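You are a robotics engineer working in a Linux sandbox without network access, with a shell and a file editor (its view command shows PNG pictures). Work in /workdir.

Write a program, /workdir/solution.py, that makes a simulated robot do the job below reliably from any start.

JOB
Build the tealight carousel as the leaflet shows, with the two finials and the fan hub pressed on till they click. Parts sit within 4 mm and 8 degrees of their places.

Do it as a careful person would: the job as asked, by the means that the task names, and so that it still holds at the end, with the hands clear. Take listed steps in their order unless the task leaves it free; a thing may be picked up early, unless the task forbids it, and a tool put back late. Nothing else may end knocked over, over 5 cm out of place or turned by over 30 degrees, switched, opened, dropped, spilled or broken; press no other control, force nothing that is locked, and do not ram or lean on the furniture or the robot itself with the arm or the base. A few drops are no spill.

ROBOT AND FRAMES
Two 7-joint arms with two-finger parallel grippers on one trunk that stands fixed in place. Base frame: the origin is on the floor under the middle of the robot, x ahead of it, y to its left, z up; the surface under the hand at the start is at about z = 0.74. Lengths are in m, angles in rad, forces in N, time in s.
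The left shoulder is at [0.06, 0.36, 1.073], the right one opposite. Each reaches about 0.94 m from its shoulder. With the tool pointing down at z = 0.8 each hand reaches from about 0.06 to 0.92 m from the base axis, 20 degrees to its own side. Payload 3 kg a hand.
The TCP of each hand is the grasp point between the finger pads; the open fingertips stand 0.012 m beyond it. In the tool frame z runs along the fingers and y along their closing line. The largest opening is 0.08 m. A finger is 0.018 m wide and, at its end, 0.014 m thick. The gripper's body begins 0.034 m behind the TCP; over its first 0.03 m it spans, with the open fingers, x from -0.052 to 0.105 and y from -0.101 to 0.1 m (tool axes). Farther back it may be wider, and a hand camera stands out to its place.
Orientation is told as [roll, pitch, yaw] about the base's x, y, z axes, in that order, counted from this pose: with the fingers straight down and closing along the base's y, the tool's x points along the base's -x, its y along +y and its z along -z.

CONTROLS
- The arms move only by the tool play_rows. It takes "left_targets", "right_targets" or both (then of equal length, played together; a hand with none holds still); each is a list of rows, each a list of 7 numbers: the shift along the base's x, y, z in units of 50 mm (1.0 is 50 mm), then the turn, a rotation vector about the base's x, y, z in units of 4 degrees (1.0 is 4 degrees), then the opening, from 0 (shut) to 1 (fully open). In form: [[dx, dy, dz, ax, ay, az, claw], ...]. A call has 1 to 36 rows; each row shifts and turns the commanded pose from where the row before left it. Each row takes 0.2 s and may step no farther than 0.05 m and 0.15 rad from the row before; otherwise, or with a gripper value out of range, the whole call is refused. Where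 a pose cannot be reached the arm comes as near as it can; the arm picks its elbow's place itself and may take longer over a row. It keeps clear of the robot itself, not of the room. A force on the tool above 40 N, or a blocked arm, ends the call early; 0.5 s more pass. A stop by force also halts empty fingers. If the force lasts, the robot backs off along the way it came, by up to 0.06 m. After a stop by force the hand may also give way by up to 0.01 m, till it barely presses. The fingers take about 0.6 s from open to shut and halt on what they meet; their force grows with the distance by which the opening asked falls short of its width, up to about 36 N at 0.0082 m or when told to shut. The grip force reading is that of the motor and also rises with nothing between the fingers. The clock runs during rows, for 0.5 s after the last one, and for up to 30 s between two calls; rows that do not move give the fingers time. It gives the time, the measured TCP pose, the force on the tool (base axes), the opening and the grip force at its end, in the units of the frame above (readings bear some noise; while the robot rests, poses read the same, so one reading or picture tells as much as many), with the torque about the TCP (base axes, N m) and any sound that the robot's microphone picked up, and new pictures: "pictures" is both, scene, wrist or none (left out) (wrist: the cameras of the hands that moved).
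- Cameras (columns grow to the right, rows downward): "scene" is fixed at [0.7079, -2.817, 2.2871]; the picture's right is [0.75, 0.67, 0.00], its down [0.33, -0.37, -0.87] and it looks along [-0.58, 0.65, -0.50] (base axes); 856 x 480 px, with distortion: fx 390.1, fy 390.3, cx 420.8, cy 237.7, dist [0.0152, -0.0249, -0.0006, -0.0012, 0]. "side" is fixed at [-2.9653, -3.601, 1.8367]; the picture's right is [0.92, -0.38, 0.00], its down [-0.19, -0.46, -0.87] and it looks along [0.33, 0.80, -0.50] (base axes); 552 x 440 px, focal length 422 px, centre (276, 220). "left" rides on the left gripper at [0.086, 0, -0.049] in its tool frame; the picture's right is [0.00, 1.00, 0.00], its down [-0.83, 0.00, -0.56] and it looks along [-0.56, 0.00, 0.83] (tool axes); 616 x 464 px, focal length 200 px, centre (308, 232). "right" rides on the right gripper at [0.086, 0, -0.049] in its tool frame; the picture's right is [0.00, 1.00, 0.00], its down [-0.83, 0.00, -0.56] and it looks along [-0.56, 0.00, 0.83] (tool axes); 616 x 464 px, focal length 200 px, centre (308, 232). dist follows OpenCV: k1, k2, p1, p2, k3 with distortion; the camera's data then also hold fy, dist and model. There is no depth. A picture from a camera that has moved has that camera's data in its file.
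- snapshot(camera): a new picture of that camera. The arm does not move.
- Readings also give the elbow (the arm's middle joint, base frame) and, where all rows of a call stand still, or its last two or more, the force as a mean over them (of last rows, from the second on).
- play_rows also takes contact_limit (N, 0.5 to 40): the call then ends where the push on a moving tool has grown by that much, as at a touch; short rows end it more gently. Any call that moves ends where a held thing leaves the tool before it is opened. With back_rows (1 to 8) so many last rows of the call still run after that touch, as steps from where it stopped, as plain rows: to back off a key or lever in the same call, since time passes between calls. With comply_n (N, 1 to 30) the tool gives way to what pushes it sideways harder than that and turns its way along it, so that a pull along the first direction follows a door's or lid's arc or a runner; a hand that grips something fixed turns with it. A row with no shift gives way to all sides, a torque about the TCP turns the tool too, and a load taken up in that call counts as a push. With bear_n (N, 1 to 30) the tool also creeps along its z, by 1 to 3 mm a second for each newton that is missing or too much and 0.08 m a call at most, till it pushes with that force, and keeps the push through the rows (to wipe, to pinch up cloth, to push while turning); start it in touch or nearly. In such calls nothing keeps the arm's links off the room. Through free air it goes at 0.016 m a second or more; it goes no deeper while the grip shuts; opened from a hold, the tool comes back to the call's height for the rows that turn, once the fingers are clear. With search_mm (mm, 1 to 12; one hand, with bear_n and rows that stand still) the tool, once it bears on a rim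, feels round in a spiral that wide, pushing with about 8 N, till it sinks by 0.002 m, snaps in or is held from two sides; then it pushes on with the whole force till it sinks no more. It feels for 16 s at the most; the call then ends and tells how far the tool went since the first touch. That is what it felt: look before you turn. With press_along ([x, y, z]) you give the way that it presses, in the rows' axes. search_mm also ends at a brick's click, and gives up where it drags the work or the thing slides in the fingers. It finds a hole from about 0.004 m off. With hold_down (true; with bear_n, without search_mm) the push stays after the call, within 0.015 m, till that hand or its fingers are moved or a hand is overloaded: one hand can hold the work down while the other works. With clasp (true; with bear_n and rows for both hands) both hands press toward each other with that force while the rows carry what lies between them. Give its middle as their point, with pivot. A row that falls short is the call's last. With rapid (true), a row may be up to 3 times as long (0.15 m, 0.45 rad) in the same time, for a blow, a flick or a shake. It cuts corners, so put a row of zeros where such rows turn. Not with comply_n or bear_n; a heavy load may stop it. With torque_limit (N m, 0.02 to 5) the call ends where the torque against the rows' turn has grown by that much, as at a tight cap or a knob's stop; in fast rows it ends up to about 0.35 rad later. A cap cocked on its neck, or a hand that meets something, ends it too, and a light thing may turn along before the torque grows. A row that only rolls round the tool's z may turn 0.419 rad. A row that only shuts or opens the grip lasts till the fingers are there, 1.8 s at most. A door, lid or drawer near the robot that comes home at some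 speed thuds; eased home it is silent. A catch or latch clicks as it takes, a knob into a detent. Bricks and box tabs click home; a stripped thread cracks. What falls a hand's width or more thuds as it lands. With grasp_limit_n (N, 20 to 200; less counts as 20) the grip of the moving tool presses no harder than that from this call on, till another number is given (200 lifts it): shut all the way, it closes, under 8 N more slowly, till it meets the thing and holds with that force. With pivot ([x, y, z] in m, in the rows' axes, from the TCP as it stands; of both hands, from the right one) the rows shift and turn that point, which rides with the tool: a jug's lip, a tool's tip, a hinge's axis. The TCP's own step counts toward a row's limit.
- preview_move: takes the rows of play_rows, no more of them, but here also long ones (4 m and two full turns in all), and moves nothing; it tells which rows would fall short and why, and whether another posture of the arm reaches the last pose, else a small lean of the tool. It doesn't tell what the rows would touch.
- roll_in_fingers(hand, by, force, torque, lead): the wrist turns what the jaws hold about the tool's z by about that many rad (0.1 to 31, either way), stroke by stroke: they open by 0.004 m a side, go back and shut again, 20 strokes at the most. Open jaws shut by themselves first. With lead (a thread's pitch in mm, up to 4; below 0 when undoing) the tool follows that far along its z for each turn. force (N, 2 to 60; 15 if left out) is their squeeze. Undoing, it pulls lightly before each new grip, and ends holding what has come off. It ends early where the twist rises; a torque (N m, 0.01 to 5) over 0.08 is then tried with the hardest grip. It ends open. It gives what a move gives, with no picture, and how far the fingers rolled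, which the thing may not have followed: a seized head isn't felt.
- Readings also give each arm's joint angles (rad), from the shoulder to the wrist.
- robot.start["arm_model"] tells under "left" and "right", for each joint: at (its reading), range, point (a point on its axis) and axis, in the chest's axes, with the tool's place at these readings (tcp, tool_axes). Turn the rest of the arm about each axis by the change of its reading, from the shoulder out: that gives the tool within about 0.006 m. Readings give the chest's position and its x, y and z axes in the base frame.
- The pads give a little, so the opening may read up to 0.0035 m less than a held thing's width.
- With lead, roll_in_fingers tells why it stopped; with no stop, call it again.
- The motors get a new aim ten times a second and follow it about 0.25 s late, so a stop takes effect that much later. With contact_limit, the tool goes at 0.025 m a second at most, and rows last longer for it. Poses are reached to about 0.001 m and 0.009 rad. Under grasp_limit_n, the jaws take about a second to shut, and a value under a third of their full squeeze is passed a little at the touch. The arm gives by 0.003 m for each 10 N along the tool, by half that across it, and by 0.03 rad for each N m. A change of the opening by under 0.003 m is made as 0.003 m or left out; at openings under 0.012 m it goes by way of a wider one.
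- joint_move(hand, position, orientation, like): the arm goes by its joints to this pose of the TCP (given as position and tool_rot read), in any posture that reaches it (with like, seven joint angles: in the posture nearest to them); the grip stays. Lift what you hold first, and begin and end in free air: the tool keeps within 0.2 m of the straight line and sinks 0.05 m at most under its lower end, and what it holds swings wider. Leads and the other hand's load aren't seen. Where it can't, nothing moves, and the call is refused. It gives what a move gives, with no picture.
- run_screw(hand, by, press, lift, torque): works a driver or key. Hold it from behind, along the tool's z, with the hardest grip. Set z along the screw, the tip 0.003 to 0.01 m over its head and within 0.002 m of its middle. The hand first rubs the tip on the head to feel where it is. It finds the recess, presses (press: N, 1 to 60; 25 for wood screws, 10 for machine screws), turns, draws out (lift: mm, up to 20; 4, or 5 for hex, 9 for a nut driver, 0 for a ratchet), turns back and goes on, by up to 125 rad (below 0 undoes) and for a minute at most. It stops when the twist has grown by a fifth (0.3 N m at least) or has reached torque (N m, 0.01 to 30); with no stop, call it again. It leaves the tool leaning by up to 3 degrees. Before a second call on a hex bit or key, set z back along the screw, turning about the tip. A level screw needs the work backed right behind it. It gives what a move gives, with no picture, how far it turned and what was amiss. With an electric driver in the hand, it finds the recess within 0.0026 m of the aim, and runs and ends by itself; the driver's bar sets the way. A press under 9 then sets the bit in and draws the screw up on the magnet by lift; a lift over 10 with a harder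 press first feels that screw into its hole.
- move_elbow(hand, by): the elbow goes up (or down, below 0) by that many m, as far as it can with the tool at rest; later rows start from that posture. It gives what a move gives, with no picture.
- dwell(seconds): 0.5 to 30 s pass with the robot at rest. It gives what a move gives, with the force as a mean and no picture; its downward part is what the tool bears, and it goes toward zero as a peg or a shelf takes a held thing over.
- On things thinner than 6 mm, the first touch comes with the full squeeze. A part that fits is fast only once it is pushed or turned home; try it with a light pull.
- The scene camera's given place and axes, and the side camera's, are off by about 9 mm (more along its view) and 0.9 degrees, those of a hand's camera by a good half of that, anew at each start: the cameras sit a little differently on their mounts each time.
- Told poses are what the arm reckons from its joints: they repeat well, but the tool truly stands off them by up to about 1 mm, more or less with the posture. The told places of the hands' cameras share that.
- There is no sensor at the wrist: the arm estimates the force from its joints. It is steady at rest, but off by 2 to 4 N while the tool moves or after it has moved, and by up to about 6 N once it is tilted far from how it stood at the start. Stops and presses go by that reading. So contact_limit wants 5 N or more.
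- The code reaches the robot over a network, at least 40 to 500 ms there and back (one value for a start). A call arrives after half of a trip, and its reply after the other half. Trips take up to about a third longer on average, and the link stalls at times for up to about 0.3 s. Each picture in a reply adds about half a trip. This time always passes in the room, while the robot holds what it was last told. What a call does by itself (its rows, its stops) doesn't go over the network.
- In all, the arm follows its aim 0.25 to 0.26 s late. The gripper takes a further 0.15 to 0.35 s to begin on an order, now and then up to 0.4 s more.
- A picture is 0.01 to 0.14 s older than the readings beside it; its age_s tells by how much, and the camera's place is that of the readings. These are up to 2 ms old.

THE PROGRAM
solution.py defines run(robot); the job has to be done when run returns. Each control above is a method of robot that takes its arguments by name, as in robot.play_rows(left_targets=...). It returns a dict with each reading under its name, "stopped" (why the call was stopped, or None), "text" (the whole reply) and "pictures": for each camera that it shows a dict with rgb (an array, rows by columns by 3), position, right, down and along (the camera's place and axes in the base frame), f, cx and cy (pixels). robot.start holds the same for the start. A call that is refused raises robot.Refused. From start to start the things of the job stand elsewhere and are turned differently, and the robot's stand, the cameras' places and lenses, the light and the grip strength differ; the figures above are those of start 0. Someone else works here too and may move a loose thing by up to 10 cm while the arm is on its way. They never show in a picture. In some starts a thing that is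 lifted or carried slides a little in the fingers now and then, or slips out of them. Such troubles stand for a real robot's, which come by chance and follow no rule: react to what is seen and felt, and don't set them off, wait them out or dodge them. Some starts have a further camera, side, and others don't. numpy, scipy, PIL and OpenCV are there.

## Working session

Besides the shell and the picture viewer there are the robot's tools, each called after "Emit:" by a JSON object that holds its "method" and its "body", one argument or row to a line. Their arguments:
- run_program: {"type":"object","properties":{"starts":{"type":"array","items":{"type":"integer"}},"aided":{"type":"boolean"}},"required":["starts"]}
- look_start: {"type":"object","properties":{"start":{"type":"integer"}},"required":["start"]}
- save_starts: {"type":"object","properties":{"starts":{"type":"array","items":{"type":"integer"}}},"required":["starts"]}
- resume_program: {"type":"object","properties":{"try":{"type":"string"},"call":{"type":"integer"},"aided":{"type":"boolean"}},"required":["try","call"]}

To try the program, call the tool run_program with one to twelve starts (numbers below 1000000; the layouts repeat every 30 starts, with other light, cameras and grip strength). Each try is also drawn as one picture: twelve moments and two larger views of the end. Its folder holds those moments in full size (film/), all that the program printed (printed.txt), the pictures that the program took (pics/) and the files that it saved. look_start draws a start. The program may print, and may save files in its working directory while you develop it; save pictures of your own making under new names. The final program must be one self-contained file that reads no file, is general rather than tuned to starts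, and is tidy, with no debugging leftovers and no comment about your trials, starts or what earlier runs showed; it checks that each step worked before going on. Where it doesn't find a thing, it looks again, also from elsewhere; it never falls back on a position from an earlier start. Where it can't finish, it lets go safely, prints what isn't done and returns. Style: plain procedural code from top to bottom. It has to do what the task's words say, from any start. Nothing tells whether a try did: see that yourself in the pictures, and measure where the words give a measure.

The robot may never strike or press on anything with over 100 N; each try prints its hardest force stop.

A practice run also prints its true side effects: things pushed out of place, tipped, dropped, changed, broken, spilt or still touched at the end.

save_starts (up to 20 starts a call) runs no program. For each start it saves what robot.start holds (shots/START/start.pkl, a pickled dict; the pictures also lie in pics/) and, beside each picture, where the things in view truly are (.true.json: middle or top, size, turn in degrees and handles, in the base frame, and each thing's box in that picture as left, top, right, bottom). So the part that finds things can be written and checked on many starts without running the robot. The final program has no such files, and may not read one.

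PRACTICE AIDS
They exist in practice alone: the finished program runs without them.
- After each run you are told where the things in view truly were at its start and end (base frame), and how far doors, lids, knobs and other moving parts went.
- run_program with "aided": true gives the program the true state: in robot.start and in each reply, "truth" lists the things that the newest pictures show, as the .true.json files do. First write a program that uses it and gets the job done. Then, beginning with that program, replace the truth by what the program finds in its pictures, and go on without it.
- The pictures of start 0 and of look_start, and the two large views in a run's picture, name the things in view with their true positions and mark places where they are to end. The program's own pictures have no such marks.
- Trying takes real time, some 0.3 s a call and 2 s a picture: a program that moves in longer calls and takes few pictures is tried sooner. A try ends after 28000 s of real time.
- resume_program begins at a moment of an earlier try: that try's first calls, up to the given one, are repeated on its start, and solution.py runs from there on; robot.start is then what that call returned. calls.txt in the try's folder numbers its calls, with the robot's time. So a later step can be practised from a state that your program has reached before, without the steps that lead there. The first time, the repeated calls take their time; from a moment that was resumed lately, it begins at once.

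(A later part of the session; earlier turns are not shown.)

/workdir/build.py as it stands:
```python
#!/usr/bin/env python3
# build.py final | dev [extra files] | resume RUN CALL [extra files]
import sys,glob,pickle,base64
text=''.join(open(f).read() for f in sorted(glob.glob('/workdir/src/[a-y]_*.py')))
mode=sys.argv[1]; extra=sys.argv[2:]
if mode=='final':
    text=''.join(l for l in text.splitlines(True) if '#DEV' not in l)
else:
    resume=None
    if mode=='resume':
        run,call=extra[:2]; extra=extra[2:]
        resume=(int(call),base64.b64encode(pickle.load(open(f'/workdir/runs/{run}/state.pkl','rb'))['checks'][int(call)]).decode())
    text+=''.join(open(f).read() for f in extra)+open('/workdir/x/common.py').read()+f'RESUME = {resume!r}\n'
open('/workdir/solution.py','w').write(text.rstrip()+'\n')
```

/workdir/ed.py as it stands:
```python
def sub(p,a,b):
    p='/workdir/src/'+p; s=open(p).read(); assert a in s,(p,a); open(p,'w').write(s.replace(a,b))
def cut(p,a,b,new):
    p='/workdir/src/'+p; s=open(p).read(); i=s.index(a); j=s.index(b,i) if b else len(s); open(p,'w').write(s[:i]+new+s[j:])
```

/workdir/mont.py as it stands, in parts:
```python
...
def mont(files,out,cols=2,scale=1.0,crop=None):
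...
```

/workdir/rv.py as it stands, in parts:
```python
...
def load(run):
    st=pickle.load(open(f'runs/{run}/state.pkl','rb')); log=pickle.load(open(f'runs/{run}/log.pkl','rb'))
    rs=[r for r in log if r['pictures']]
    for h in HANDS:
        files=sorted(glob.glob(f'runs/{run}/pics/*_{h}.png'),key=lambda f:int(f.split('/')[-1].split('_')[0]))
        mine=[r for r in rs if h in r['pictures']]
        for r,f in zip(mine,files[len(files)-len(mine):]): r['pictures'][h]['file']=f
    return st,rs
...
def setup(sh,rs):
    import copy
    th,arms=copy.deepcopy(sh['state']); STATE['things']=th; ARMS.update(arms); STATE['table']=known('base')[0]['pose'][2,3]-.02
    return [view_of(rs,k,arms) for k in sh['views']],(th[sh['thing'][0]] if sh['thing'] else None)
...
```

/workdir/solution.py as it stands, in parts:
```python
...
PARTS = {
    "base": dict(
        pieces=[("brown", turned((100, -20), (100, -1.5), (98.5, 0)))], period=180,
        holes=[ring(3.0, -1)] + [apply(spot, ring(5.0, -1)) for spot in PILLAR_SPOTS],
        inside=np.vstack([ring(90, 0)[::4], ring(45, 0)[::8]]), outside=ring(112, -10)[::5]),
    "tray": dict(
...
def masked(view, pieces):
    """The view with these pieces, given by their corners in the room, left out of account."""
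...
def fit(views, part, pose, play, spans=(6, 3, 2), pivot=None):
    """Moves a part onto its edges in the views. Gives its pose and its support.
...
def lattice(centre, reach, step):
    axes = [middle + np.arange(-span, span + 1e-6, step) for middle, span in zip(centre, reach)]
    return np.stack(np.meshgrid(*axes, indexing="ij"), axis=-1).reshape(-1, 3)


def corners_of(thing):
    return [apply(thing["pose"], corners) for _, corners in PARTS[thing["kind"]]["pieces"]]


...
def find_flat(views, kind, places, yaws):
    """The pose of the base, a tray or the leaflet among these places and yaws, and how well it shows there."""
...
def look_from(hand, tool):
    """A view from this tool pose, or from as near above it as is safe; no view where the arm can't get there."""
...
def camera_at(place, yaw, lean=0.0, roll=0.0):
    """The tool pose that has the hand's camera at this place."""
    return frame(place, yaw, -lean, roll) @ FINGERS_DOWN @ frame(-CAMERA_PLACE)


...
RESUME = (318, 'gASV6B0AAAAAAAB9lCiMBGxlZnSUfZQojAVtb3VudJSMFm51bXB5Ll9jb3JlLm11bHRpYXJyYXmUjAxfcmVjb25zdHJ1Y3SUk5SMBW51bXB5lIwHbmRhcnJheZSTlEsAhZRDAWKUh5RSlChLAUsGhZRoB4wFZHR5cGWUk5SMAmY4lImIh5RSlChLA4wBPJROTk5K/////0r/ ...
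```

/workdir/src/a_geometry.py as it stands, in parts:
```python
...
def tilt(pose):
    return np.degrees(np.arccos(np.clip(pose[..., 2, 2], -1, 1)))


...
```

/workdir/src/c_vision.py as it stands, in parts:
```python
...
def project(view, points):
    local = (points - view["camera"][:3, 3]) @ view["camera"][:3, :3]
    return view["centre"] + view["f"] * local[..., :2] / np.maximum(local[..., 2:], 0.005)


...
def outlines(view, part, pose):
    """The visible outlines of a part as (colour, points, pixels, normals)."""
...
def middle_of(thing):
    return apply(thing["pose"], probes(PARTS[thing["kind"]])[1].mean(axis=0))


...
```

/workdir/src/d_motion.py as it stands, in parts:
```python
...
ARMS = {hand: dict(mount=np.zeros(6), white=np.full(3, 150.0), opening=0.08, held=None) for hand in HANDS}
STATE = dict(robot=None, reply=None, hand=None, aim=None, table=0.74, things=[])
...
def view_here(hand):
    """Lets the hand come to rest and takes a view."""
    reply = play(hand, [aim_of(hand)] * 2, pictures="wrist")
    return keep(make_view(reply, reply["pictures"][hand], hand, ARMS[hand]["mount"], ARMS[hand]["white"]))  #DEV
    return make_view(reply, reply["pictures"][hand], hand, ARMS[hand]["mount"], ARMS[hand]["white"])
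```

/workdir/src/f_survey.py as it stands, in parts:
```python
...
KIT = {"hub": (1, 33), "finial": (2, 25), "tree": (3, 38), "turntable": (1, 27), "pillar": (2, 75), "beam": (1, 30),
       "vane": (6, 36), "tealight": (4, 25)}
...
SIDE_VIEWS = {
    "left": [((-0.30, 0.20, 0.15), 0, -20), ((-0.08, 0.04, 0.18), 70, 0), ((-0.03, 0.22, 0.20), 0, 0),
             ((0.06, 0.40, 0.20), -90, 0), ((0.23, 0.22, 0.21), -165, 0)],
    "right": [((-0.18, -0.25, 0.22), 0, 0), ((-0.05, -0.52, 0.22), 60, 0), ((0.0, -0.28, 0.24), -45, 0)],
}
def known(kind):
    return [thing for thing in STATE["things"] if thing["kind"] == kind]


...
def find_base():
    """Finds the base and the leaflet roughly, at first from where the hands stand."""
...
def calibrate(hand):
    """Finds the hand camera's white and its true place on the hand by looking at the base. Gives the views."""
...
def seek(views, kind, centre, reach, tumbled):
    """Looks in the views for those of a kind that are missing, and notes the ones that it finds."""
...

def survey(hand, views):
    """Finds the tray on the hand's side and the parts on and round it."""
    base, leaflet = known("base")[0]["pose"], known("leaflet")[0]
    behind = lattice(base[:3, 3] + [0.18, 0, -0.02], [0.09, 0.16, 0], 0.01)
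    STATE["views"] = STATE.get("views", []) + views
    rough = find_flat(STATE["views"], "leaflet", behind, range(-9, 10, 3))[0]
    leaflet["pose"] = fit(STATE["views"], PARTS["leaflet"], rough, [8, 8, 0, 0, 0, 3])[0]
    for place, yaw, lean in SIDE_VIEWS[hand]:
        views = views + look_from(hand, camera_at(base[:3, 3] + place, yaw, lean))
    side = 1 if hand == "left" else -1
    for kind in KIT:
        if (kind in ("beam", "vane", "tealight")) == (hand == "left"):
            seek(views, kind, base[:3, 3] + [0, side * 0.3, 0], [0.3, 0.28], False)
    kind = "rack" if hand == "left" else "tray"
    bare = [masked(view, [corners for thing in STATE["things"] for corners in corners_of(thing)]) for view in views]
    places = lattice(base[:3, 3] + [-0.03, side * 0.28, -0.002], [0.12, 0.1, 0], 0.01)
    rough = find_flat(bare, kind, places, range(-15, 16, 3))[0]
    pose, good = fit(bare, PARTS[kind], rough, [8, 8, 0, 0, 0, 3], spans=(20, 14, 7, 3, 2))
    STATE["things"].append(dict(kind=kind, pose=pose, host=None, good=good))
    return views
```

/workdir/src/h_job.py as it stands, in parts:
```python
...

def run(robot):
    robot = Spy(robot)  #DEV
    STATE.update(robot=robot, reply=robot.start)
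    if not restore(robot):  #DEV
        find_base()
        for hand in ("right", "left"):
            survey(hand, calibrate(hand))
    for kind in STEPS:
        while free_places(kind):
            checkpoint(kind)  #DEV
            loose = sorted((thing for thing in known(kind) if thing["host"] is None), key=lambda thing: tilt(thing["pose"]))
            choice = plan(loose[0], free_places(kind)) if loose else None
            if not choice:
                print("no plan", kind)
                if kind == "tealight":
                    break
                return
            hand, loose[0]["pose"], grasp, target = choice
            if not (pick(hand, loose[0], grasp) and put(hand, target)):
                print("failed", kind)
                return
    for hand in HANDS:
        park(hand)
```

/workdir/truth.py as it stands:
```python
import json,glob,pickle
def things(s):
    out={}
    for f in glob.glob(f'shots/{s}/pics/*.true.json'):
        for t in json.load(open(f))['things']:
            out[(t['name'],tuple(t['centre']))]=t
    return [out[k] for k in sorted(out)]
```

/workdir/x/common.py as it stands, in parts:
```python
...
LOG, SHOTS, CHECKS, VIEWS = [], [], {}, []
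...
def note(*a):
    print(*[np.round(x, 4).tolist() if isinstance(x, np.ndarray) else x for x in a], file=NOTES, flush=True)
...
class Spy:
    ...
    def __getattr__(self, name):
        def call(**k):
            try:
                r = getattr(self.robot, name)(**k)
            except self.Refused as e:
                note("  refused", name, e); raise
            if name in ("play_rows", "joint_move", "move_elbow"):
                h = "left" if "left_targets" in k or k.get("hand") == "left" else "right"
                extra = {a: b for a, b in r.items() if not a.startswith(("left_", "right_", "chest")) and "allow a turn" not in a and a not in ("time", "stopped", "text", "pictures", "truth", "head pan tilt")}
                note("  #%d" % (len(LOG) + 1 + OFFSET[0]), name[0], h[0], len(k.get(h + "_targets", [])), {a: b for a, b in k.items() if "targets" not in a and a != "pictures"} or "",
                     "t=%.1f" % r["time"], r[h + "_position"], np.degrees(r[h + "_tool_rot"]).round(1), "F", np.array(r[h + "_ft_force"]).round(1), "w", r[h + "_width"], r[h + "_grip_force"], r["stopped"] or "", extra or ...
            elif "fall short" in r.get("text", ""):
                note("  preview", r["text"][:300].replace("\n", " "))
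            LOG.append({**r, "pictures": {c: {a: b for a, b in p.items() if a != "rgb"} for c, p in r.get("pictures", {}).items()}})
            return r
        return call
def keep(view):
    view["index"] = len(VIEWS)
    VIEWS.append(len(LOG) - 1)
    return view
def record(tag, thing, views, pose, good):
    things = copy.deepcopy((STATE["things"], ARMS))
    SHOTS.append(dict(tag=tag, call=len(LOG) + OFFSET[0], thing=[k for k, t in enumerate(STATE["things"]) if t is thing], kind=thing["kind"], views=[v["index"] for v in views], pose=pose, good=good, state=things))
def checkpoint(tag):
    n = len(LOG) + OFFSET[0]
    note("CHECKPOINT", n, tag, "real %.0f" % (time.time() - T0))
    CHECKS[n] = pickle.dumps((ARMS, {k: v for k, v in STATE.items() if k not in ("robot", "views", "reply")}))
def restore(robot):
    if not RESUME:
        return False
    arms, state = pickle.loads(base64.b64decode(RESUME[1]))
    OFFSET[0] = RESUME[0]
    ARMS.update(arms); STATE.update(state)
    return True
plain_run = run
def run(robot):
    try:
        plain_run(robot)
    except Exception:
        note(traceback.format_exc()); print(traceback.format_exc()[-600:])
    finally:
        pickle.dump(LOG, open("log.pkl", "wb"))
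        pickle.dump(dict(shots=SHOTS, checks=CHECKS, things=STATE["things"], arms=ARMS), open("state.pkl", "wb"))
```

```bash
cd /workdir; python3 - <<'E'
from ed import *
sub('d_motion.py','''    return keep(make_view(reply, reply["pictures"][hand], hand, ARMS[hand]["mount"], ARMS[hand]["white"]))  #DEV
''','')
cut('f_survey.py','def survey(hand, views):',None,'''def find_leaflet(views):
    behind = lattice(known("base")[0]["pose"][:3, 3] + [0.18, 0, -0.02], [0.09, 0.16, 0], 0.01)
    rough = find_flat(views, "leaflet", behind, range(-9, 10, 3))[0]
    known("leaflet")[0]["pose"] = fit(views, PARTS["leaflet"], rough, [8, 8, 0, 0, 0, 3])[0]


def survey(hand, views):
    """Finds the tray on the hand's side and the parts on and round it."""
    base = known("base")[0]["pose"]
    for place, yaw, lean in SIDE_VIEWS[hand]:
        views = views + look_from(hand, camera_at(base[:3, 3] + place, yaw, lean))
    side = 1 if hand == "left" else -1
    for kind in KIT:
        if (kind in ("beam", "vane", "tealight")) == (hand == "left"):
            seek(views, kind, base[:3, 3] + [0, side * 0.3, 0], [0.3, 0.28], False)
    kind = "rack" if hand == "left" else "tray"
    bare = [masked(view, [corners for thing in STATE["things"] for corners in corners_of(thing)]) for view in views]
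    places = lattice(base[:3, 3] + [-0.03, side * 0.28, -0.002], [0.12, 0.1, 0], 0.01)
    rough = find_flat(bare, kind, places, range(-15, 16, 3))[0]
    pose, good = fit(bare, PARTS[kind], rough, [8, 8, 0, 0, 0, 3], spans=(20, 14, 7, 3, 2))
    STATE["things"].append(dict(kind=kind, pose=pose, host=None))
    note("survey", hand, len(views), kind, round(good, 2), {kind: len(known(kind)) for kind in KIT})  #DEV
    record("survey", STATE["things"][-1], views, pose, good)  #DEV


def take_stock():
    """Finds the base, calibrates both cameras on it and finds the parts. Tells if it could."""
    if not find_base():
        return False
    seen = []
    for hand in ("right", "left"):
        views = calibrate(hand)
        if not views:
            return False
        seen += views
        find_leaflet(seen)
        survey(hand, views)
    return True


''')
sub('h_job.py','''    robot = Spy(robot)  #DEV
    STATE.update(robot=robot, reply=robot.start)
    if not restore(robot):  #DEV
        find_base()
        for hand in ("right", "left"):
            survey(hand, calibrate(hand))
''','''    STATE.update(robot=robot, reply=robot.start)
    if not take_stock():
        return
''')
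s=open('x/common.py').read()
s=s.replace('''def keep(view):
    view["index"] = len(VIEWS)
''','''plain_view = make_view
def make_view(*a):
    view = plain_view(*a)
    view["index"] = len(VIEWS)
''')
s=s.replace('''def restore(robot):
    if not RESUME:
        return False
''','''plain_stock = take_stock
def take_stock():
    if not RESUME:
        return plain_stock()
''').replace("plain_run(robot)","plain_run(Spy(robot))")
s=s.replace('''and "allow a turn" not in a and''','''and "allow a turn" not in a and "head pan" not in a and "stops so far" not in a and''')
open('x/common.py','w').write(s)
open('x/s1.py','w').write('''

def run(robot):
    STATE.update(robot=robot, reply=robot.start)
    ok = take_stock()
    checkpoint("survey")
    print(ok, sum(len(known(k)) for k in KIT))
''')
E
./build.py dev x/s1.py; python3 -m py_compile solution.py
```

```text
(no output)
```

Emit:
{"method": "run_program", "body": {
  "starts": [34,35,36,39,40,41,43,47,48,50]
}}

```text
start 34: the program ran to its end; ended at 131 s after 64 calls; force stops 0; side effects: none; picture: runs/017_start34/film.png
truly, at the start (base frame, m): carousel base middle [0.648, -0.02, 0.75], turned -87.0 degrees; carousel turntable middle [0.679, -0.366, 0.817], turned -91.0 degrees; green wooden tree middle [0.563, -0.3, 0.778], turned -91.0 degrees; green wooden tree middle [0.562, -0.353, 0.778], turned -91.0 degrees; green wooden tree middle [0.562, -0.406, 0.778], turned -91.0 degrees; turned pillar middle [0.711, -0.208, 0.808], turned -91.0 degrees; turned pillar middle [0.71, -0.264, 0.808], turned -91.0 degrees; cross beam middle [0.588, 0.195, 0.772], turned 1.0 degrees; fan vane middle [0.465, 0.288, 0.775], turned 92.0 degrees; fan vane middle [0.514, 0.289, 0.775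], turned 92.0 degrees; fan vane middle [0.561, 0.29, 0.775], turned 92.0 degrees; fan vane middle [0.609, 0.291, 0.775], turned 91.0 degrees; fan vane middle [0.657, 0.293, 0.775], turned 91.0 degrees; fan vane middle [0.705, 0.294, 0.775], turned 91.0 degrees; cream tealight middle [0.42, 0.147, 0.759], turned 90.0 degrees; cream tealight middle [0.555, 0.133, 0.766], turned -89.0 degrees
truly, at the end (base frame, m): carousel base middle [0.648, -0.02, 0.75], turned -87.0 degrees; carousel turntable middle [0.679, -0.366, 0.817], turned -91.0 degrees; green wooden tree middle [0.563, -0.3, 0.778], turned -91.0 degrees; green wooden tree middle [0.562, -0.353, 0.778], turned -91.0 degrees; green wooden tree middle [0.562, -0.406, 0.778], turned -91.0 degrees; turned pillar middle [0.711, -0.208, 0.808], turned -91.0 degrees; turned pillar middle [0.71, -0.264, 0.808], turned -91.0 degrees; cross beam middle [0.588, 0.195, 0.772], turned 1.0 degrees; fan vane middle [0.465, 0.288, 0.775], turned 92.0 degrees; fan vane middle [0.514, 0.289, 0.775], turned 92.0 degrees; fan vane middle [0.561, 0.29, 0.775], turned 92.0 degrees; fan vane middle [0.609, 0.291, 0.775], turned 91.0 degrees; fan vane middle [0.657, 0.293, 0.775], turned 91.0 degrees; fan vane middle [0.705, 0.294, 0.775], turned 91.0 degrees; cream tealight middle [0.42, 0.147, 0.759], turned 90.0 degrees; cream tealight middle [0.555, 0.133, 0.766], turned -89.0 degrees
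True 19

start 35: the program ran to its end; ended at 117 s after 65 calls; force stops 0; side effects: none; picture: runs/017_start35/film.png
truly, at the start (base frame, m): carousel base middle [0.527, 0.151, 0.75], turned -85.0 degrees; carousel turntable middle [0.579, -0.17, 0.817], turned -91.0 degrees; green wooden tree middle [0.464, -0.103, 0.778], turned -91.0 degrees; green wooden tree middle [0.548, -0.275, 0.768], turned -88.0 degrees; green wooden tree middle [0.461, -0.209, 0.778], turned -91.0 degrees; turned pillar middle [0.612, -0.013, 0.808], turned -91.0 degrees; turned pillar middle [0.611, -0.069, 0.808], turned -91.0 degrees; cross beam middle [0.488, 0.383, 0.772], turned 0.0 degrees; fan vane middle [0.368, 0.479, 0.775], turned 90.0 degrees; fan vane middle [0.416, 0.479, 0.775], turned 90.0 degrees; fan vane middle [0.464, 0.479, 0.775], turned 90.0 degrees; fan vane middle [0.512, 0.479, 0.775], turned 90.0 degrees; fan vane middle [0.56, 0.479, 0.775], turned 90.0 degrees; fan vane middle [0.608, 0.479, 0.775], turned 90.0 degrees; cream tealight middle [0.32, 0.326, 0.759], turned -88.0 degrees; cream tealight middle [0.453, 0.322, 0.766], turned -90.0 degrees
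truly, at the end (base frame, m): carousel base middle [0.527, 0.151, 0.75], turned -85.0 degrees; carousel turntable middle [0.579, -0.17, 0.817], turned -91.0 degrees; green wooden tree middle [0.464, -0.103, 0.778], turned -91.0 degrees; green wooden tree middle [0.548, -0.275, 0.768], turned -88.0 degrees; green wooden tree middle [0.461, -0.209, 0.778], turned -91.0 degrees; turned pillar middle [0.612, -0.013, 0.808], turned -91.0 degrees; turned pillar middle [0.611, -0.069, 0.808], turned -91.0 degrees; cross beam middle [0.488, 0.383, 0.772], turned 0.0 degrees; fan vane middle [0.368, 0.479, 0.775], turned 90.0 degrees; fan vane middle [0.416, 0.479, 0.775], turned 90.0 degrees; fan vane middle [0.464, 0.479, 0.775], turned 90.0 degrees; fan vane middle [0.512, 0.479, 0.775], turned 90.0 degrees; fan vane middle [0.56, 0.479, 0.775], turned 90.0 degrees; fan vane middle [0.608, 0.479, 0.775], turned 90.0 degrees; cream tealight middle [0.32, 0.326, 0.759], turned -88.0 degrees; cream tealight middle [0.453, 0.322, 0.766], turned -90.0 degrees
True 18

start 36: the program ran to its end; ended at 132 s after 65 calls; force stops 0; side effects: none; picture: runs/017_start36/film.png
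truly, at the start (base frame, m): carousel base middle [0.519, 0.014, 0.75], turned -91.0 degrees; carousel turntable middle [0.57, -0.315, 0.817], turned -90.0 degrees; green wooden tree middle [0.453, -0.25, 0.778], turned -90.0 degrees; green wooden tree middle [0.453, -0.303, 0.778], turned -90.0 degrees; green wooden tree middle [0.508, -0.424, 0.768], turned 147.0 degrees; turned pillar middle [0.6, -0.157, 0.808], turned -90.0 degrees; turned pillar middle [0.6, -0.213, 0.808], turned -90.0 degrees; cross beam middle [0.493, 0.246, 0.772], turned -1.0 degrees; fan vane middle [0.375, 0.344, 0.775], turned 89.0 degrees; fan vane middle [0.423, 0.343, 0.775], turned 89.0 degrees; fan vane middle [0.471, 0.342, 0.775], turned 89.0 degrees; fan vane middle [0.519, 0.341, 0.775], turned 89.0 degrees; fan vane middle [0.567, 0.341, 0.775], turned 89.0 degrees; fan vane middle [0.615, 0.34, 0.775], turned 89.0 degrees; cream tealight middle [0.367, 0.181, 0.766], turned 24.0 degrees; cream tealight middle [0.45, 0.139, 0.759], turned 0.0 degrees
truly, at the end (base frame, m): carousel base middle [0.519, 0.014, 0.75], turned -91.0 degrees; carousel turntable middle [0.57, -0.315, 0.817], turned -90.0 degrees; green wooden tree middle [0.453, -0.25, 0.778], turned -90.0 degrees; green wooden tree middle [0.453, -0.303, 0.778], turned -90.0 degrees; green wooden tree middle [0.508, -0.424, 0.768], turned 147.0 degrees; turned pillar middle [0.6, -0.157, 0.808], turned -90.0 degrees; turned pillar middle [0.6, -0.213, 0.808], turned -90.0 degrees; cross beam middle [0.493, 0.246, 0.772], turned -1.0 degrees; fan vane middle [0.375, 0.344, 0.775], turned 89.0 degrees; fan vane middle [0.423, 0.343, 0.775], turned 89.0 degrees; fan vane middle [0.471, 0.342, 0.775], turned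 89.0 degrees; fan vane middle [0.519, 0.341, 0.775], turned 89.0 degrees; fan vane middle [0.567, 0.341, 0.775], turned 89.0 degrees; fan vane middle [0.615, 0.34, 0.775], turned 89.0 degrees; cream tealight middle [0.367, 0.181, 0.766], turned 24.0 degrees; cream tealight middle [0.45, 0.139, 0.759], turned 0.0 degrees
True 20

start 39: the program ran to its end; ended at 128 s after 65 calls; force stops 0; side effects: none; picture: runs/017_start39/film.png
truly, at the start (base frame, m): carousel base middle [0.529, 0.051, 0.75], turned -94.0 degrees; carousel turntable middle [0.62, -0.265, 0.817], turned -90.0 degrees; green wooden tree middle [0.503, -0.2, 0.778], turned -90.0 degrees; green wooden tree middle [0.476, -0.354, 0.768], turned 41.0 degrees; green wooden tree middle [0.503, -0.306, 0.778], turned -90.0 degrees; turned pillar middle [0.65, -0.107, 0.808], turned -90.0 degrees; turned pillar middle [0.65, -0.163, 0.808], turned -90.0 degrees; cross beam middle [0.538, 0.283, 0.772], turned 0.0 degrees; fan vane middle [0.418, 0.379, 0.775], turned 90.0 degrees; fan vane middle [0.466, 0.379, 0.775], turned 90.0 degrees; fan vane middle [0.514, 0.379, 0.775], turned 90.0 degrees; fan vane middle [0.562, 0.379, 0.775], turned 90.0 degrees; fan vane middle [0.61, 0.379, 0.775], turned 90.0 degrees; fan vane middle [0.658, 0.379, 0.775], turned 90.0 degrees; cream tealight middle [0.44, 0.208, 0.766], turned 104.0 degrees; cream tealight middle [0.515, 0.186, 0.759], turned -7.0 degrees
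truly, at the end (base frame, m): carousel base middle [0.529, 0.051, 0.75], turned -94.0 degrees; carousel turntable middle [0.62, -0.265, 0.817], turned -90.0 degrees; green wooden tree middle [0.503, -0.2, 0.778], turned -90.0 degrees; green wooden tree middle [0.476, -0.354, 0.768], turned 41.0 degrees; green wooden tree middle [0.503, -0.306, 0.778], turned -90.0 degrees; turned pillar middle [0.65, -0.107, 0.808], turned -90.0 degrees; turned pillar middle [0.65, -0.163, 0.808], turned -90.0 degrees; cross beam middle [0.538, 0.283, 0.772], turned 0.0 degrees; fan vane middle [0.418, 0.379, 0.775], turned 90.0 degrees; fan vane middle [0.466, 0.379, 0.775], turned 90.0 degrees; fan vane middle [0.514, 0.379, 0.775], turned 90.0 degrees; fan vane middle [0.562, 0.379, 0.775], turned 90.0 degrees; fan vane middle [0.61, 0.379, 0.775], turned 90.0 degrees; fan vane middle [0.658, 0.379, 0.775], turned 90.0 degrees; cream tealight middle [0.44, 0.208, 0.766], turned 104.0 degrees; cream tealight middle [0.515, 0.186, 0.759], turned -7.0 degrees
True 19

start 40: the program ran to its end; ended at 128 s after 65 calls; force stops 0; side effects: none; picture: runs/017_start40/film.png
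truly, at the start (base frame, m): carousel base middle [0.428, 0.109, 0.75], turned -81.0 degrees; carousel turntable middle [0.52, -0.215, 0.817], turned -90.0 degrees; green wooden tree middle [0.339, -0.319, 0.768], turned 128.0 degrees; green wooden tree middle [0.403, -0.203, 0.778], turned -90.0 degrees; green wooden tree middle [0.403, -0.256, 0.778], turned -90.0 degrees; turned pillar middle [0.55, -0.057, 0.808], turned -90.0 degrees; turned pillar middle [0.55, -0.113, 0.808], turned -90.0 degrees; cross beam middle [0.437, 0.335, 0.772], turned 0.0 degrees; fan vane middle [0.316, 0.43, 0.775], turned 90.0 degrees; fan vane middle [0.364, 0.43, 0.775], turned 90.0 degrees; fan vane middle [0.412, 0.431, 0.775], turned 90.0 degrees; fan vane middle [0.46, 0.431, 0.775], turned 90.0 degrees; fan vane middle [0.508, 0.431, 0.775], turned 90.0 degrees; fan vane middle [0.556, 0.431, 0.775], turned 90.0 degrees; cream tealight middle [0.269, 0.342, 0.759], turned 93.0 degrees; cream tealight middle [0.402, 0.274, 0.766], turned -90.0 degrees
truly, at the end (base frame, m): carousel base middle [0.428, 0.109, 0.75], turned -81.0 degrees; carousel turntable middle [0.52, -0.215, 0.817], turned -90.0 degrees; green wooden tree middle [0.339, -0.319, 0.768], turned 128.0 degrees; green wooden tree middle [0.403, -0.203, 0.778], turned -90.0 degrees; green wooden tree middle [0.403, -0.256, 0.778], turned -90.0 degrees; turned pillar middle [0.55, -0.057, 0.808], turned -90.0 degrees; turned pillar middle [0.55, -0.113, 0.808], turned -90.0 degrees; cross beam middle [0.437, 0.335, 0.772], turned 0.0 degrees; fan vane middle [0.316, 0.43, 0.775], turned 90.0 degrees; fan vane middle [0.364, 0.43, 0.775], turned 90.0 degrees; fan vane middle [0.412, 0.431, 0.775],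 turned 90.0 degrees; fan vane middle [0.46, 0.431, 0.775], turned 90.0 degrees; fan vane middle [0.508, 0.431, 0.775], turned 90.0 degrees; fan vane middle [0.556, 0.431, 0.775], turned 90.0 degrees; cream tealight middle [0.269, 0.342, 0.759], turned 93.0 degrees; cream tealight middle [0.402, 0.274, 0.766], turned -90.0 degrees
True 19

start 41: the program ran to its end; ended at 124 s after 65 calls; force stops 0; side effects: none; picture: runs/017_start41/film.png
truly, at the start (base frame, m): carousel base middle [0.665, 0.087, 0.75], turned -90.0 degrees; carousel turntable middle [0.73, -0.229, 0.817], turned -91.0 degrees; green wooden tree middle [0.614, -0.163, 0.778], turned -91.0 degrees; green wooden tree middle [0.613, -0.216, 0.778], turned -91.0 degrees; green wooden tree middle [0.613, -0.269, 0.778], turned -91.0 degrees; turned pillar middle [0.762, -0.071, 0.808], turned -91.0 degrees; turned pillar middle [0.762, -0.127, 0.808], turned -91.0 degrees; cross beam middle [0.647, 0.342, 0.772], turned 3.0 degrees; fan vane middle [0.521, 0.431, 0.775], turned 93.0 degrees; fan vane middle [0.569, 0.434, 0.775], turned 93.0 degrees; fan vane middle [0.617, 0.437, 0.775], turned 93.0 degrees; fan vane middle [0.665, 0.439, 0.775], turned 93.0 degrees; fan vane middle [0.713, 0.442, 0.775], turned 93.0 degrees; fan vane middle [0.761, 0.445, 0.775], turned 93.0 degrees; cream tealight middle [0.504, 0.234, 0.758], turned 103.0 degrees; cream tealight middle [0.626, 0.259, 0.766], turned -71.0 degrees
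truly, at the end (base frame, m): carousel base middle [0.665, 0.087, 0.75], turned -90.0 degrees; carousel turntable middle [0.73, -0.229, 0.817], turned -91.0 degrees; green wooden tree middle [0.614, -0.163, 0.778], turned -91.0 degrees; green wooden tree middle [0.613, -0.216, 0.778], turned -91.0 degrees; green wooden tree middle [0.613, -0.269, 0.778], turned -91.0 degrees; turned pillar middle [0.762, -0.071, 0.808], turned -91.0 degrees; turned pillar middle [0.762, -0.127, 0.808], turned -91.0 degrees; cross beam middle [0.647, 0.342, 0.772], turned 3.0 degrees; fan vane middle [0.521, 0.431, 0.775], turned 93.0 degrees; fan vane middle [0.569, 0.434, 0.775], turned 93.0 degrees; fan vane middle [0.617, 0.437, 0.775], turned 93.0 degrees; fan vane middle [0.665, 0.439, 0.775], turned 93.0 degrees; fan vane middle [0.713, 0.442, 0.775], turned 93.0 degrees; fan vane middle [0.761, 0.445, 0.775], turned 93.0 degrees; cream tealight middle [0.504, 0.234, 0.758], turned 103.0 degrees; cream tealight middle [0.626, 0.259, 0.766], turned -71.0 degrees
True 20

start 43: the program ran to its end; ended at 117 s after 65 calls; force stops 0; side effects: none; picture: runs/017_start43/film.png
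truly, at the start (base frame, m): carousel base middle [0.484, -0.005, 0.75], turned -93.0 degrees; carousel turntable middle [0.57, -0.315, 0.817], turned -90.0 degrees; green wooden tree middle [0.453, -0.25, 0.778], turned -90.0 degrees; green wooden tree middle [0.453, -0.303, 0.778], turned -90.0 degrees; green wooden tree middle [0.427, -0.422, 0.768], turned 4.0 degrees; turned pillar middle [0.6, -0.157, 0.808], turned -90.0 degrees; turned pillar middle [0.6, -0.213, 0.808], turned -90.0 degrees; cross beam middle [0.491, 0.235, 0.772], turned -2.0 degrees; fan vane middle [0.375, 0.335, 0.775], turned 88.0 degrees; fan vane middle [0.423, 0.333, 0.775], turned 88.0 degrees; fan vane middle [0.471, 0.331, 0.775], turned 88.0 degrees; fan vane middle [0.519, 0.33, 0.775], turned 88.0 degrees; fan vane middle [0.567, 0.328, 0.775], turned 88.0 degrees; fan vane middle [0.615, 0.326, 0.775], turned 88.0 degrees; cream tealight middle [0.391, 0.137, 0.758], turned -91.0 degrees; cream tealight middle [0.472, 0.186, 0.766], turned 6.0 degrees
truly, at the end (base frame, m): carousel base middle [0.484, -0.005, 0.75], turned -93.0 degrees; carousel turntable middle [0.57, -0.315, 0.817], turned -90.0 degrees; green wooden tree middle [0.453, -0.25, 0.778], turned -90.0 degrees; green wooden tree middle [0.453, -0.303, 0.778], turned -90.0 degrees; green wooden tree middle [0.427, -0.422, 0.768], turned 4.0 degrees; turned pillar middle [0.6, -0.157, 0.808], turned -90.0 degrees; turned pillar middle [0.6, -0.213, 0.808], turned -90.0 degrees; cross beam middle [0.491, 0.235, 0.772], turned -2.0 degrees; fan vane middle [0.375, 0.335, 0.775], turned 88.0 degrees; fan vane middle [0.423, 0.333, 0.775], turned 88.0 degrees; fan vane middle [0.471, 0.331, 0.775], turned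 88.0 degrees; fan vane middle [0.519, 0.33, 0.775], turned 88.0 degrees; fan vane middle [0.567, 0.328, 0.775], turned 88.0 degrees; fan vane middle [0.615, 0.326, 0.775], turned 88.0 degrees; cream tealight middle [0.391, 0.137, 0.758], turned -91.0 degrees; cream tealight middle [0.472, 0.186, 0.766], turned 6.0 degrees
True 19

start 47: the program ran to its end; ended at 137 s after 65 calls; force stops 0; side effects: none; picture: runs/017_start47/film.png
truly, at the start (base frame, m): carousel base middle [0.561, 0.133, 0.75], turned -93.0 degrees; carousel turntable middle [0.635, -0.219, 0.817], turned -89.0 degrees; green wooden tree middle [0.517, -0.156, 0.778], turned -89.0 degrees; green wooden tree middle [0.469, -0.324, 0.768], turned 78.0 degrees; green wooden tree middle [0.519, -0.262, 0.778], turned -89.0 degrees; turned pillar middle [0.663, -0.061, 0.808], turned -89.0 degrees; turned pillar middle [0.664, -0.117, 0.808], turned -89.0 degrees; cross beam middle [0.546, 0.377, 0.772], turned 1.0 degrees; fan vane middle [0.424, 0.471, 0.775], turned 91.0 degrees; fan vane middle [0.472, 0.472, 0.775], turned 91.0 degrees; fan vane middle [0.52, 0.472, 0.775], turned 91.0 degrees; fan vane middle [0.568, 0.473, 0.775], turned 91.0 degrees; fan vane middle [0.616, 0.474, 0.775], turned 91.0 degrees; fan vane middle [0.664, 0.474, 0.775], turned 91.0 degrees; cream tealight middle [0.414, 0.379, 0.766], turned 164.0 degrees; cream tealight middle [0.417, 0.278, 0.759], turned -42.0 degrees
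truly, at the end (base frame, m): carousel base middle [0.561, 0.133, 0.75], turned -93.0 degrees; carousel turntable middle [0.635, -0.219, 0.817], turned -89.0 degrees; green wooden tree middle [0.517, -0.156, 0.778], turned -89.0 degrees; green wooden tree middle [0.469, -0.324, 0.768], turned 78.0 degrees; green wooden tree middle [0.519, -0.262, 0.778], turned -89.0 degrees; turned pillar middle [0.663, -0.061, 0.808], turned -89.0 degrees; turned pillar middle [0.664, -0.117, 0.808], turned -89.0 degrees; cross beam middle [0.546, 0.377, 0.772], turned 1.0 degrees; fan vane middle [0.424, 0.471, 0.775], turned 91.0 degrees; fan vane middle [0.472, 0.472, 0.775], turned 91.0 degrees; fan vane middle [0.52, 0.472, 0.775], turned 91.0 degrees; fan vane middle [0.568, 0.473, 0.775], turned 91.0 degrees; fan vane middle [0.616, 0.474, 0.775], turned 91.0 degrees; fan vane middle [0.664, 0.474, 0.775], turned 91.0 degrees; cream tealight middle [0.414, 0.379, 0.766], turned 164.0 degrees; cream tealight middle [0.417, 0.278, 0.759], turned -42.0 degrees
True 20

start 48: the program ran to its end; ended at 134 s after 65 calls; force stops 0; side effects: none; picture: runs/017_start48/film.png
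truly, at the start (base frame, m): carousel base middle [0.627, 0.165, 0.75], turned -88.0 degrees; carousel turntable middle [0.67, -0.165, 0.817], turned -90.0 degrees; green wooden tree middle [0.67, -0.271, 0.768], turned 151.0 degrees; green wooden tree middle [0.553, -0.153, 0.778], turned -90.0 degrees; green wooden tree middle [0.528, -0.253, 0.768], turned 103.0 degrees; turned pillar middle [0.7, -0.007, 0.808], turned -90.0 degrees; turned pillar middle [0.7, -0.063, 0.808], turned -90.0 degrees; cross beam middle [0.589, 0.387, 0.772], turned 2.0 degrees; fan vane middle [0.466, 0.478, 0.775], turned 92.0 degrees; fan vane middle [0.514, 0.48, 0.775], turned 92.0 degrees; fan vane middle [0.562, 0.482, 0.775], turned 92.0 degrees; fan vane middle [0.61, 0.483, 0.775], turned 92.0 degrees; fan vane middle [0.658, 0.485, 0.775], turned 92.0 degrees; fan vane middle [0.706, 0.487, 0.775], turned 92.0 degrees; cream tealight middle [0.466, 0.275, 0.759], turned -1.0 degrees; cream tealight middle [0.544, 0.311, 0.766], turned -135.0 degrees
truly, at the end (base frame, m): carousel base middle [0.627, 0.165, 0.75], turned -88.0 degrees; carousel turntable middle [0.67, -0.165, 0.817], turned -90.0 degrees; green wooden tree middle [0.67, -0.271, 0.768], turned 151.0 degrees; green wooden tree middle [0.553, -0.153, 0.778], turned -90.0 degrees; green wooden tree middle [0.528, -0.253, 0.768], turned 103.0 degrees; turned pillar middle [0.7, -0.007, 0.808], turned -90.0 degrees; turned pillar middle [0.7, -0.063, 0.808], turned -90.0 degrees; cross beam middle [0.589, 0.387, 0.772], turned 2.0 degrees; fan vane middle [0.466, 0.478, 0.775], turned 92.0 degrees; fan vane middle [0.514, 0.48, 0.775], turned 92.0 degrees; fan vane middle [0.562, 0.482, 0.775], turned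 92.0 degrees; fan vane middle [0.61, 0.483, 0.775], turned 92.0 degrees; fan vane middle [0.658, 0.485, 0.775], turned 92.0 degrees; fan vane middle [0.706, 0.487, 0.775], turned 92.0 degrees; cream tealight middle [0.466, 0.275, 0.759], turned -1.0 degrees; cream tealight middle [0.544, 0.311, 0.766], turned -135.0 degrees
True 20

start 50: the program ran to its end; ended at 122 s after 65 calls; force stops 0; side effects: none; picture: runs/017_start50/film.png
truly, at the start (base frame, m): carousel base middle [0.524, -0.021, 0.75], turned -95.0 degrees; carousel turntable middle [0.62, -0.365, 0.817], turned -90.0 degrees; green wooden tree middle [0.503, -0.3, 0.778], turned -90.0 degrees; green wooden tree middle [0.503, -0.353, 0.778], turned -90.0 degrees; green wooden tree middle [0.424, -0.46, 0.768], turned -85.0 degrees; turned pillar middle [0.65, -0.207, 0.808], turned -90.0 degrees; turned pillar middle [0.65, -0.263, 0.808], turned -90.0 degrees; cross beam middle [0.529, 0.217, 0.772], turned -8.0 degrees; fan vane middle [0.423, 0.328, 0.775], turned 82.0 degrees; fan vane middle [0.471, 0.322, 0.775], turned 82.0 degrees; fan vane middle [0.518, 0.315, 0.775], turned 82.0 degrees; fan vane middle [0.566, 0.308, 0.775], turned 82.0 degrees; fan vane middle [0.613, 0.302, 0.775], turned 82.0 degrees; fan vane middle [0.661, 0.295, 0.775], turned 82.0 degrees; cream tealight middle [0.39, 0.135, 0.758], turned 102.0 degrees; cream tealight middle [0.485, 0.161, 0.766], turned -98.0 degrees
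truly, at the end (base frame, m): carousel base middle [0.524, -0.021, 0.75], turned -95.0 degrees; carousel turntable middle [0.62, -0.365, 0.817], turned -90.0 degrees; green wooden tree middle [0.503, -0.3, 0.778], turned -90.0 degrees; green wooden tree middle [0.503, -0.353, 0.778], turned -90.0 degrees; green wooden tree middle [0.424, -0.46, 0.768], turned -85.0 degrees; turned pillar middle [0.65, -0.207, 0.808], turned -90.0 degrees; turned pillar middle [0.65, -0.263, 0.808], turned -90.0 degrees; cross beam middle [0.529, 0.217, 0.772], turned -8.0 degrees; fan vane middle [0.423, 0.328, 0.775], turned 82.0 degrees; fan vane middle [0.471, 0.322, 0.775], turned 82.0 degrees; fan vane middle [0.518, 0.315, 0.775], turned 82.0 degrees; fan vane middle [0.566, 0.308, 0.775], turned 82.0 degrees; fan vane middle [0.613, 0.302, 0.775], turned 82.0 degrees; fan vane middle [0.661, 0.295, 0.775], turned 82.0 degrees; cream tealight middle [0.39, 0.135, 0.758], turned 102.0 degrees; cream tealight middle [0.485, 0.161, 0.766], turned -98.0 degrees
True 20
```

```bash
cd /workdir; cat > sv.py <<'E'
from rv import *
from truth import things as TT
def survey_of(run):
    st,rs=load(run); sh=[s for s in st['shots'] if s['tag']=='survey']
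    right,_=setup(sh[0],rs); left,_=setup(sh[1],rs)
    return left,right
def true_tea(run):
    return [np.array(t['centre']) for t in TT(int(run.split('start')[1])%30) if 'tealight' in t['name']]
def crop(view,p,half=0.04,size=130,items=()):
    c=project(view,p); r=half*view['f']/((p-view['camera'][:3,3])@view['camera'][:3,2])
    if not(0<c[0]<616 and 0<c[1]<464) or r<0: return None
    s=size/(2*r); M=np.array([[-s,0,size/2+s*c[0]],[0,-s,size/2+s*c[1]]])
    im=cv2.warpAffine(np.clip(view['rgb']*170/view['white'],0,255)[...,::-1].astype('u1'),M,(size,size),flags=cv2.INTER_CUBIC)
    for part,pose in items:
        for o in outlines(view,part,pose):
            for u in o[2]: cv2.circle(im,tuple((8*(M@np.r_[u,1])).astype(int)),5,(0,255,255) if o[0]!='wax' else (0,0,255),-1,cv2.LINE_AA,3)
    return im
E
cat > t12.py <<'E'
from sv import *
ims=[]
for run in sorted(glob.glob('runs/017*')):
    run=run[5:]; left,right=survey_of(run); b=known('base')[0]['pose'][:3,3]
    print(run,len(left),{k:len(known(k)) for k in KIT if len(known(k))!=KIT[k][0]},[( (1000*(middle_of(t)-b+[0,0,.02])).round().tolist(),round(tilt(t['pose'])),round(t['good'],2),round(t['score'],2)) for t in known('tealight')])
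    for p in true_tea(run):
        if p[2]<0.762:
            row=[crop(v,p) for v in [left[k] for k in (0,1,3,4)]+left[-5:]]
            ims+=[r if r is not None else np.zeros((130,130,3),'u1') for r in row]
mont(ims,'v/a.png',9)
E
python3 t12.py
```

```text
017_start34 11 {'vane': 5} [([138.0, 269.0, 16.0], 1, np.float64(0.74), np.float64(0.96)), ([-23.0, 155.0, 34.0], 1, np.float64(0.95), np.float64(0.85)), ([-93.0, 153.0, 35.0], 2, np.float64(0.88), np.float64(0.83)), ([257.0, 204.0, 44.0], 10, np.float64(0.39), np.float64(0.57))]
017_start35 11 {'tealight': 2} [([-73.0, 172.0, 34.0], 1, np.float64(0.91), np.float64(0.82)), ([17.0, 152.0, 33.0], 2, np.float64(0.97), np.float64(0.8))]
017_start36 11 {} [([178.0, 280.0, 16.0], 1, np.float64(0.71), np.float64(0.95)), ([37.0, 163.0, 33.0], 1, np.float64(0.92), np.float64(0.84)), ([-151.0, 167.0, 34.0], 2, np.float64(0.87), np.float64(0.8)), ([-69.0, 117.0, 19.0], 89, np.float64(0.84), np.float64(0.81))]
017_start39 11 {'vane': 5} [([198.0, 282.0, 16.0], 0, np.float64(0.77), np.float64(0.93)), ([45.0, 171.0, 34.0], 1, np.float64(0.89), np.float64(0.84)), ([-88.0, 157.0, 34.0], 2, np.float64(0.91), np.float64(0.8)), ([-13.0, 129.0, 23.0], 54, np.float64(0.91), np.float64(0.78))]
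017_start40 11 {'tealight': 3} [([-26.0, 165.0, 34.0], 1, np.float64(0.8), np.float64(0.83)), ([44.0, 165.0, 33.0], 1, np.float64(0.85), np.float64(0.82)), ([146.0, 177.0, 33.0], 2, np.float64(0.83), np.float64(0.82))]
017_start41 11 {} [([-39.0, 173.0, 33.0], 2, np.float64(0.94), np.float64(0.84)), ([52.0, 176.0, 34.0], 1, np.float64(0.94), np.float64(0.83)), ([-161.0, 142.0, 23.0], 45, np.float64(0.8), np.float64(0.88)), ([117.0, 159.0, 24.0], 46, np.float64(0.92), np.float64(0.81))]
017_start43 11 {'vane': 5} [([-93.0, 136.0, 24.0], 41, np.float64(0.82), np.float64(0.86)), ([-12.0, 191.0, 35.0], 1, np.float64(0.86), np.float64(0.87)), ([40.0, 177.0, 34.0], 1, np.float64(0.81), np.float64(0.86)), ([153.0, 239.0, 34.0], 0, np.float64(0.85), np.float64(0.86))]
017_start47 11 {} [([-5.0, 192.0, 34.0], 0, np.float64(0.83), np.float64(0.87)), ([124.0, 190.0, 34.0], 1, np.float64(0.8), np.float64(0.86)), ([-144.0, 139.0, 24.0], 56, np.float64(0.78), np.float64(0.88)), ([-147.0, 246.0, 35.0], 1, np.float64(0.81), np.float64(0.84))]
017_start48 11 {} [([-9.0, 169.0, 34.0], 0, np.float64(0.84), np.float64(0.83)), ([-83.0, 146.0, 34.0], 1, np.float64(0.87), np.float64(0.79)), ([102.0, 119.0, 16.0], 1, np.float64(0.92), np.float64(0.83)), ([-161.0, 103.0, 18.0], 90, np.float64(0.85), np.float64(0.79))]
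017_start50 11 {} [([50.0, 183.0, 34.0], 0, np.float64(0.8), np.float64(0.9)), ([-38.0, 183.0, 33.0], 1, np.float64(0.79), np.float64(0.85)), ([132.0, 198.0, 34.0], 1, np.float64(0.81), np.float64(0.85)), ([-134.0, 150.0, 23.0], 41, np.float64(0.88), np.float64(0.75))]
```

View /workdir/v/a.png

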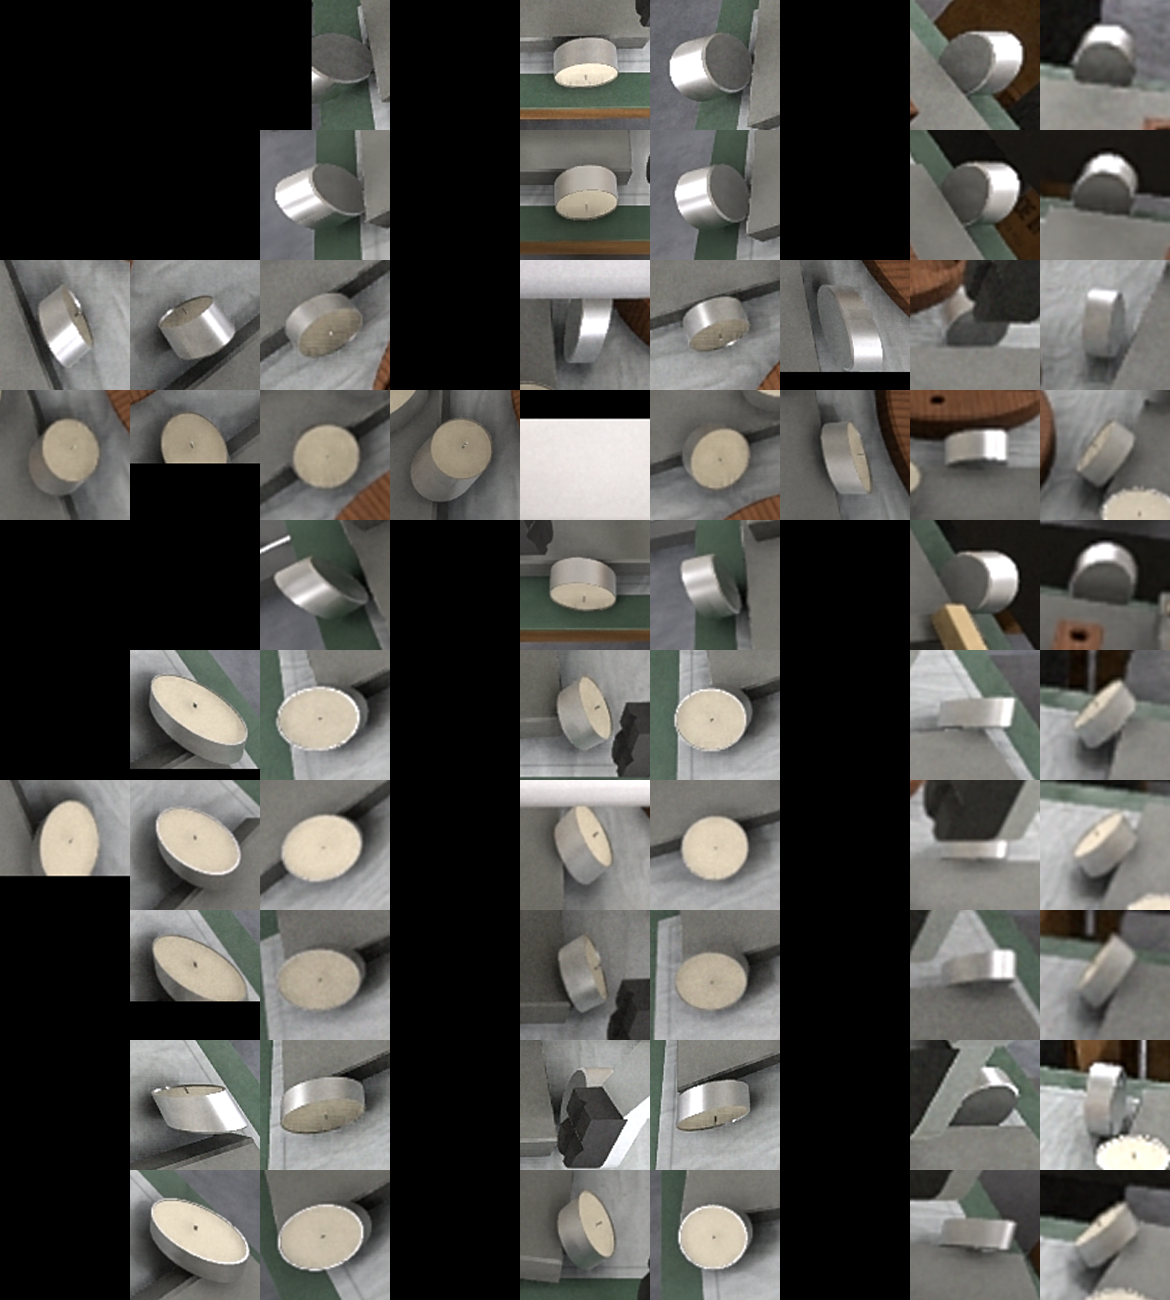

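```bash
cd /workdir; cat > t13.py <<'E'
from sv import *
ims=[]
for run,k in (('017_start34',-3),('017_start35',-3),('017_start35',-1),('017_start43',-3)):
    left,right=survey_of(run); b=known('base')[0]['pose'][:3,3]
    v=left[k]
    im=np.clip(v['rgb']*170/v['white'],0,255)[...,::-1].astype('u1').copy()
    for t in STATE['things']:
        if t['kind'] in('vane','tealight','leaflet','beam','rack'):
            for o in outlines(v,PARTS[t['kind']],t['pose']):
                for u in o[2]:
                    if abs(u).max()<2000: cv2.circle(im,(int(u[0]),int(u[1])),0,(255,0,255))
    ims.append(im[::-1,::-1])
    print([(round(t['good'],2),round(t['score'],2),(1000*(t['pose'][:3,3]-b)).round().tolist()) for t in known('vane')])
mont(ims,'v/a.png',2)
E
python3 t13.py | sed 's/np.float64//g'
```

```text
[((0.98), (0.89), [10.0, 268.0, 15.0]), ((0.94), (0.9), [-38.0, 267.0, 15.0]), ((0.99), (0.9), [58.0, 270.0, 15.0]), ((0.9), (0.89), [-86.0, 266.0, 15.0]), ((0.84), (0.87), [-181.0, 263.0, 15.0])]
[((0.95), (0.9), [-63.0, 284.0, 15.0]), ((0.95), (0.89), [-15.0, 284.0, 15.0]), ((0.97), (0.9), [33.0, 284.0, 15.0]), ((0.98), (0.88), [81.0, 284.0, 15.0]), ((0.93), (0.86), [-111.0, 284.0, 14.0]), ((0.94), (0.7), [-159.0, 284.0, 15.0])]
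[((0.95), (0.9), [-63.0, 284.0, 15.0]), ((0.95), (0.89), [-15.0, 284.0, 15.0]), ((0.97), (0.9), [33.0, 284.0, 15.0]), ((0.98), (0.88), [81.0, 284.0, 15.0]), ((0.93), (0.86), [-111.0, 284.0, 14.0]), ((0.94), (0.7), [-159.0, 284.0, 15.0])]
[((0.88), (0.91), [-63.0, 293.0, 15.0]), ((0.86), (0.9), [-15.0, 291.0, 15.0]), ((0.94), (0.88), [33.0, 290.0, 16.0]), ((0.97), (0.89), [129.0, 286.0, 15.0]), ((0.94), (0.89), [81.0, 288.0, 15.0])]
```

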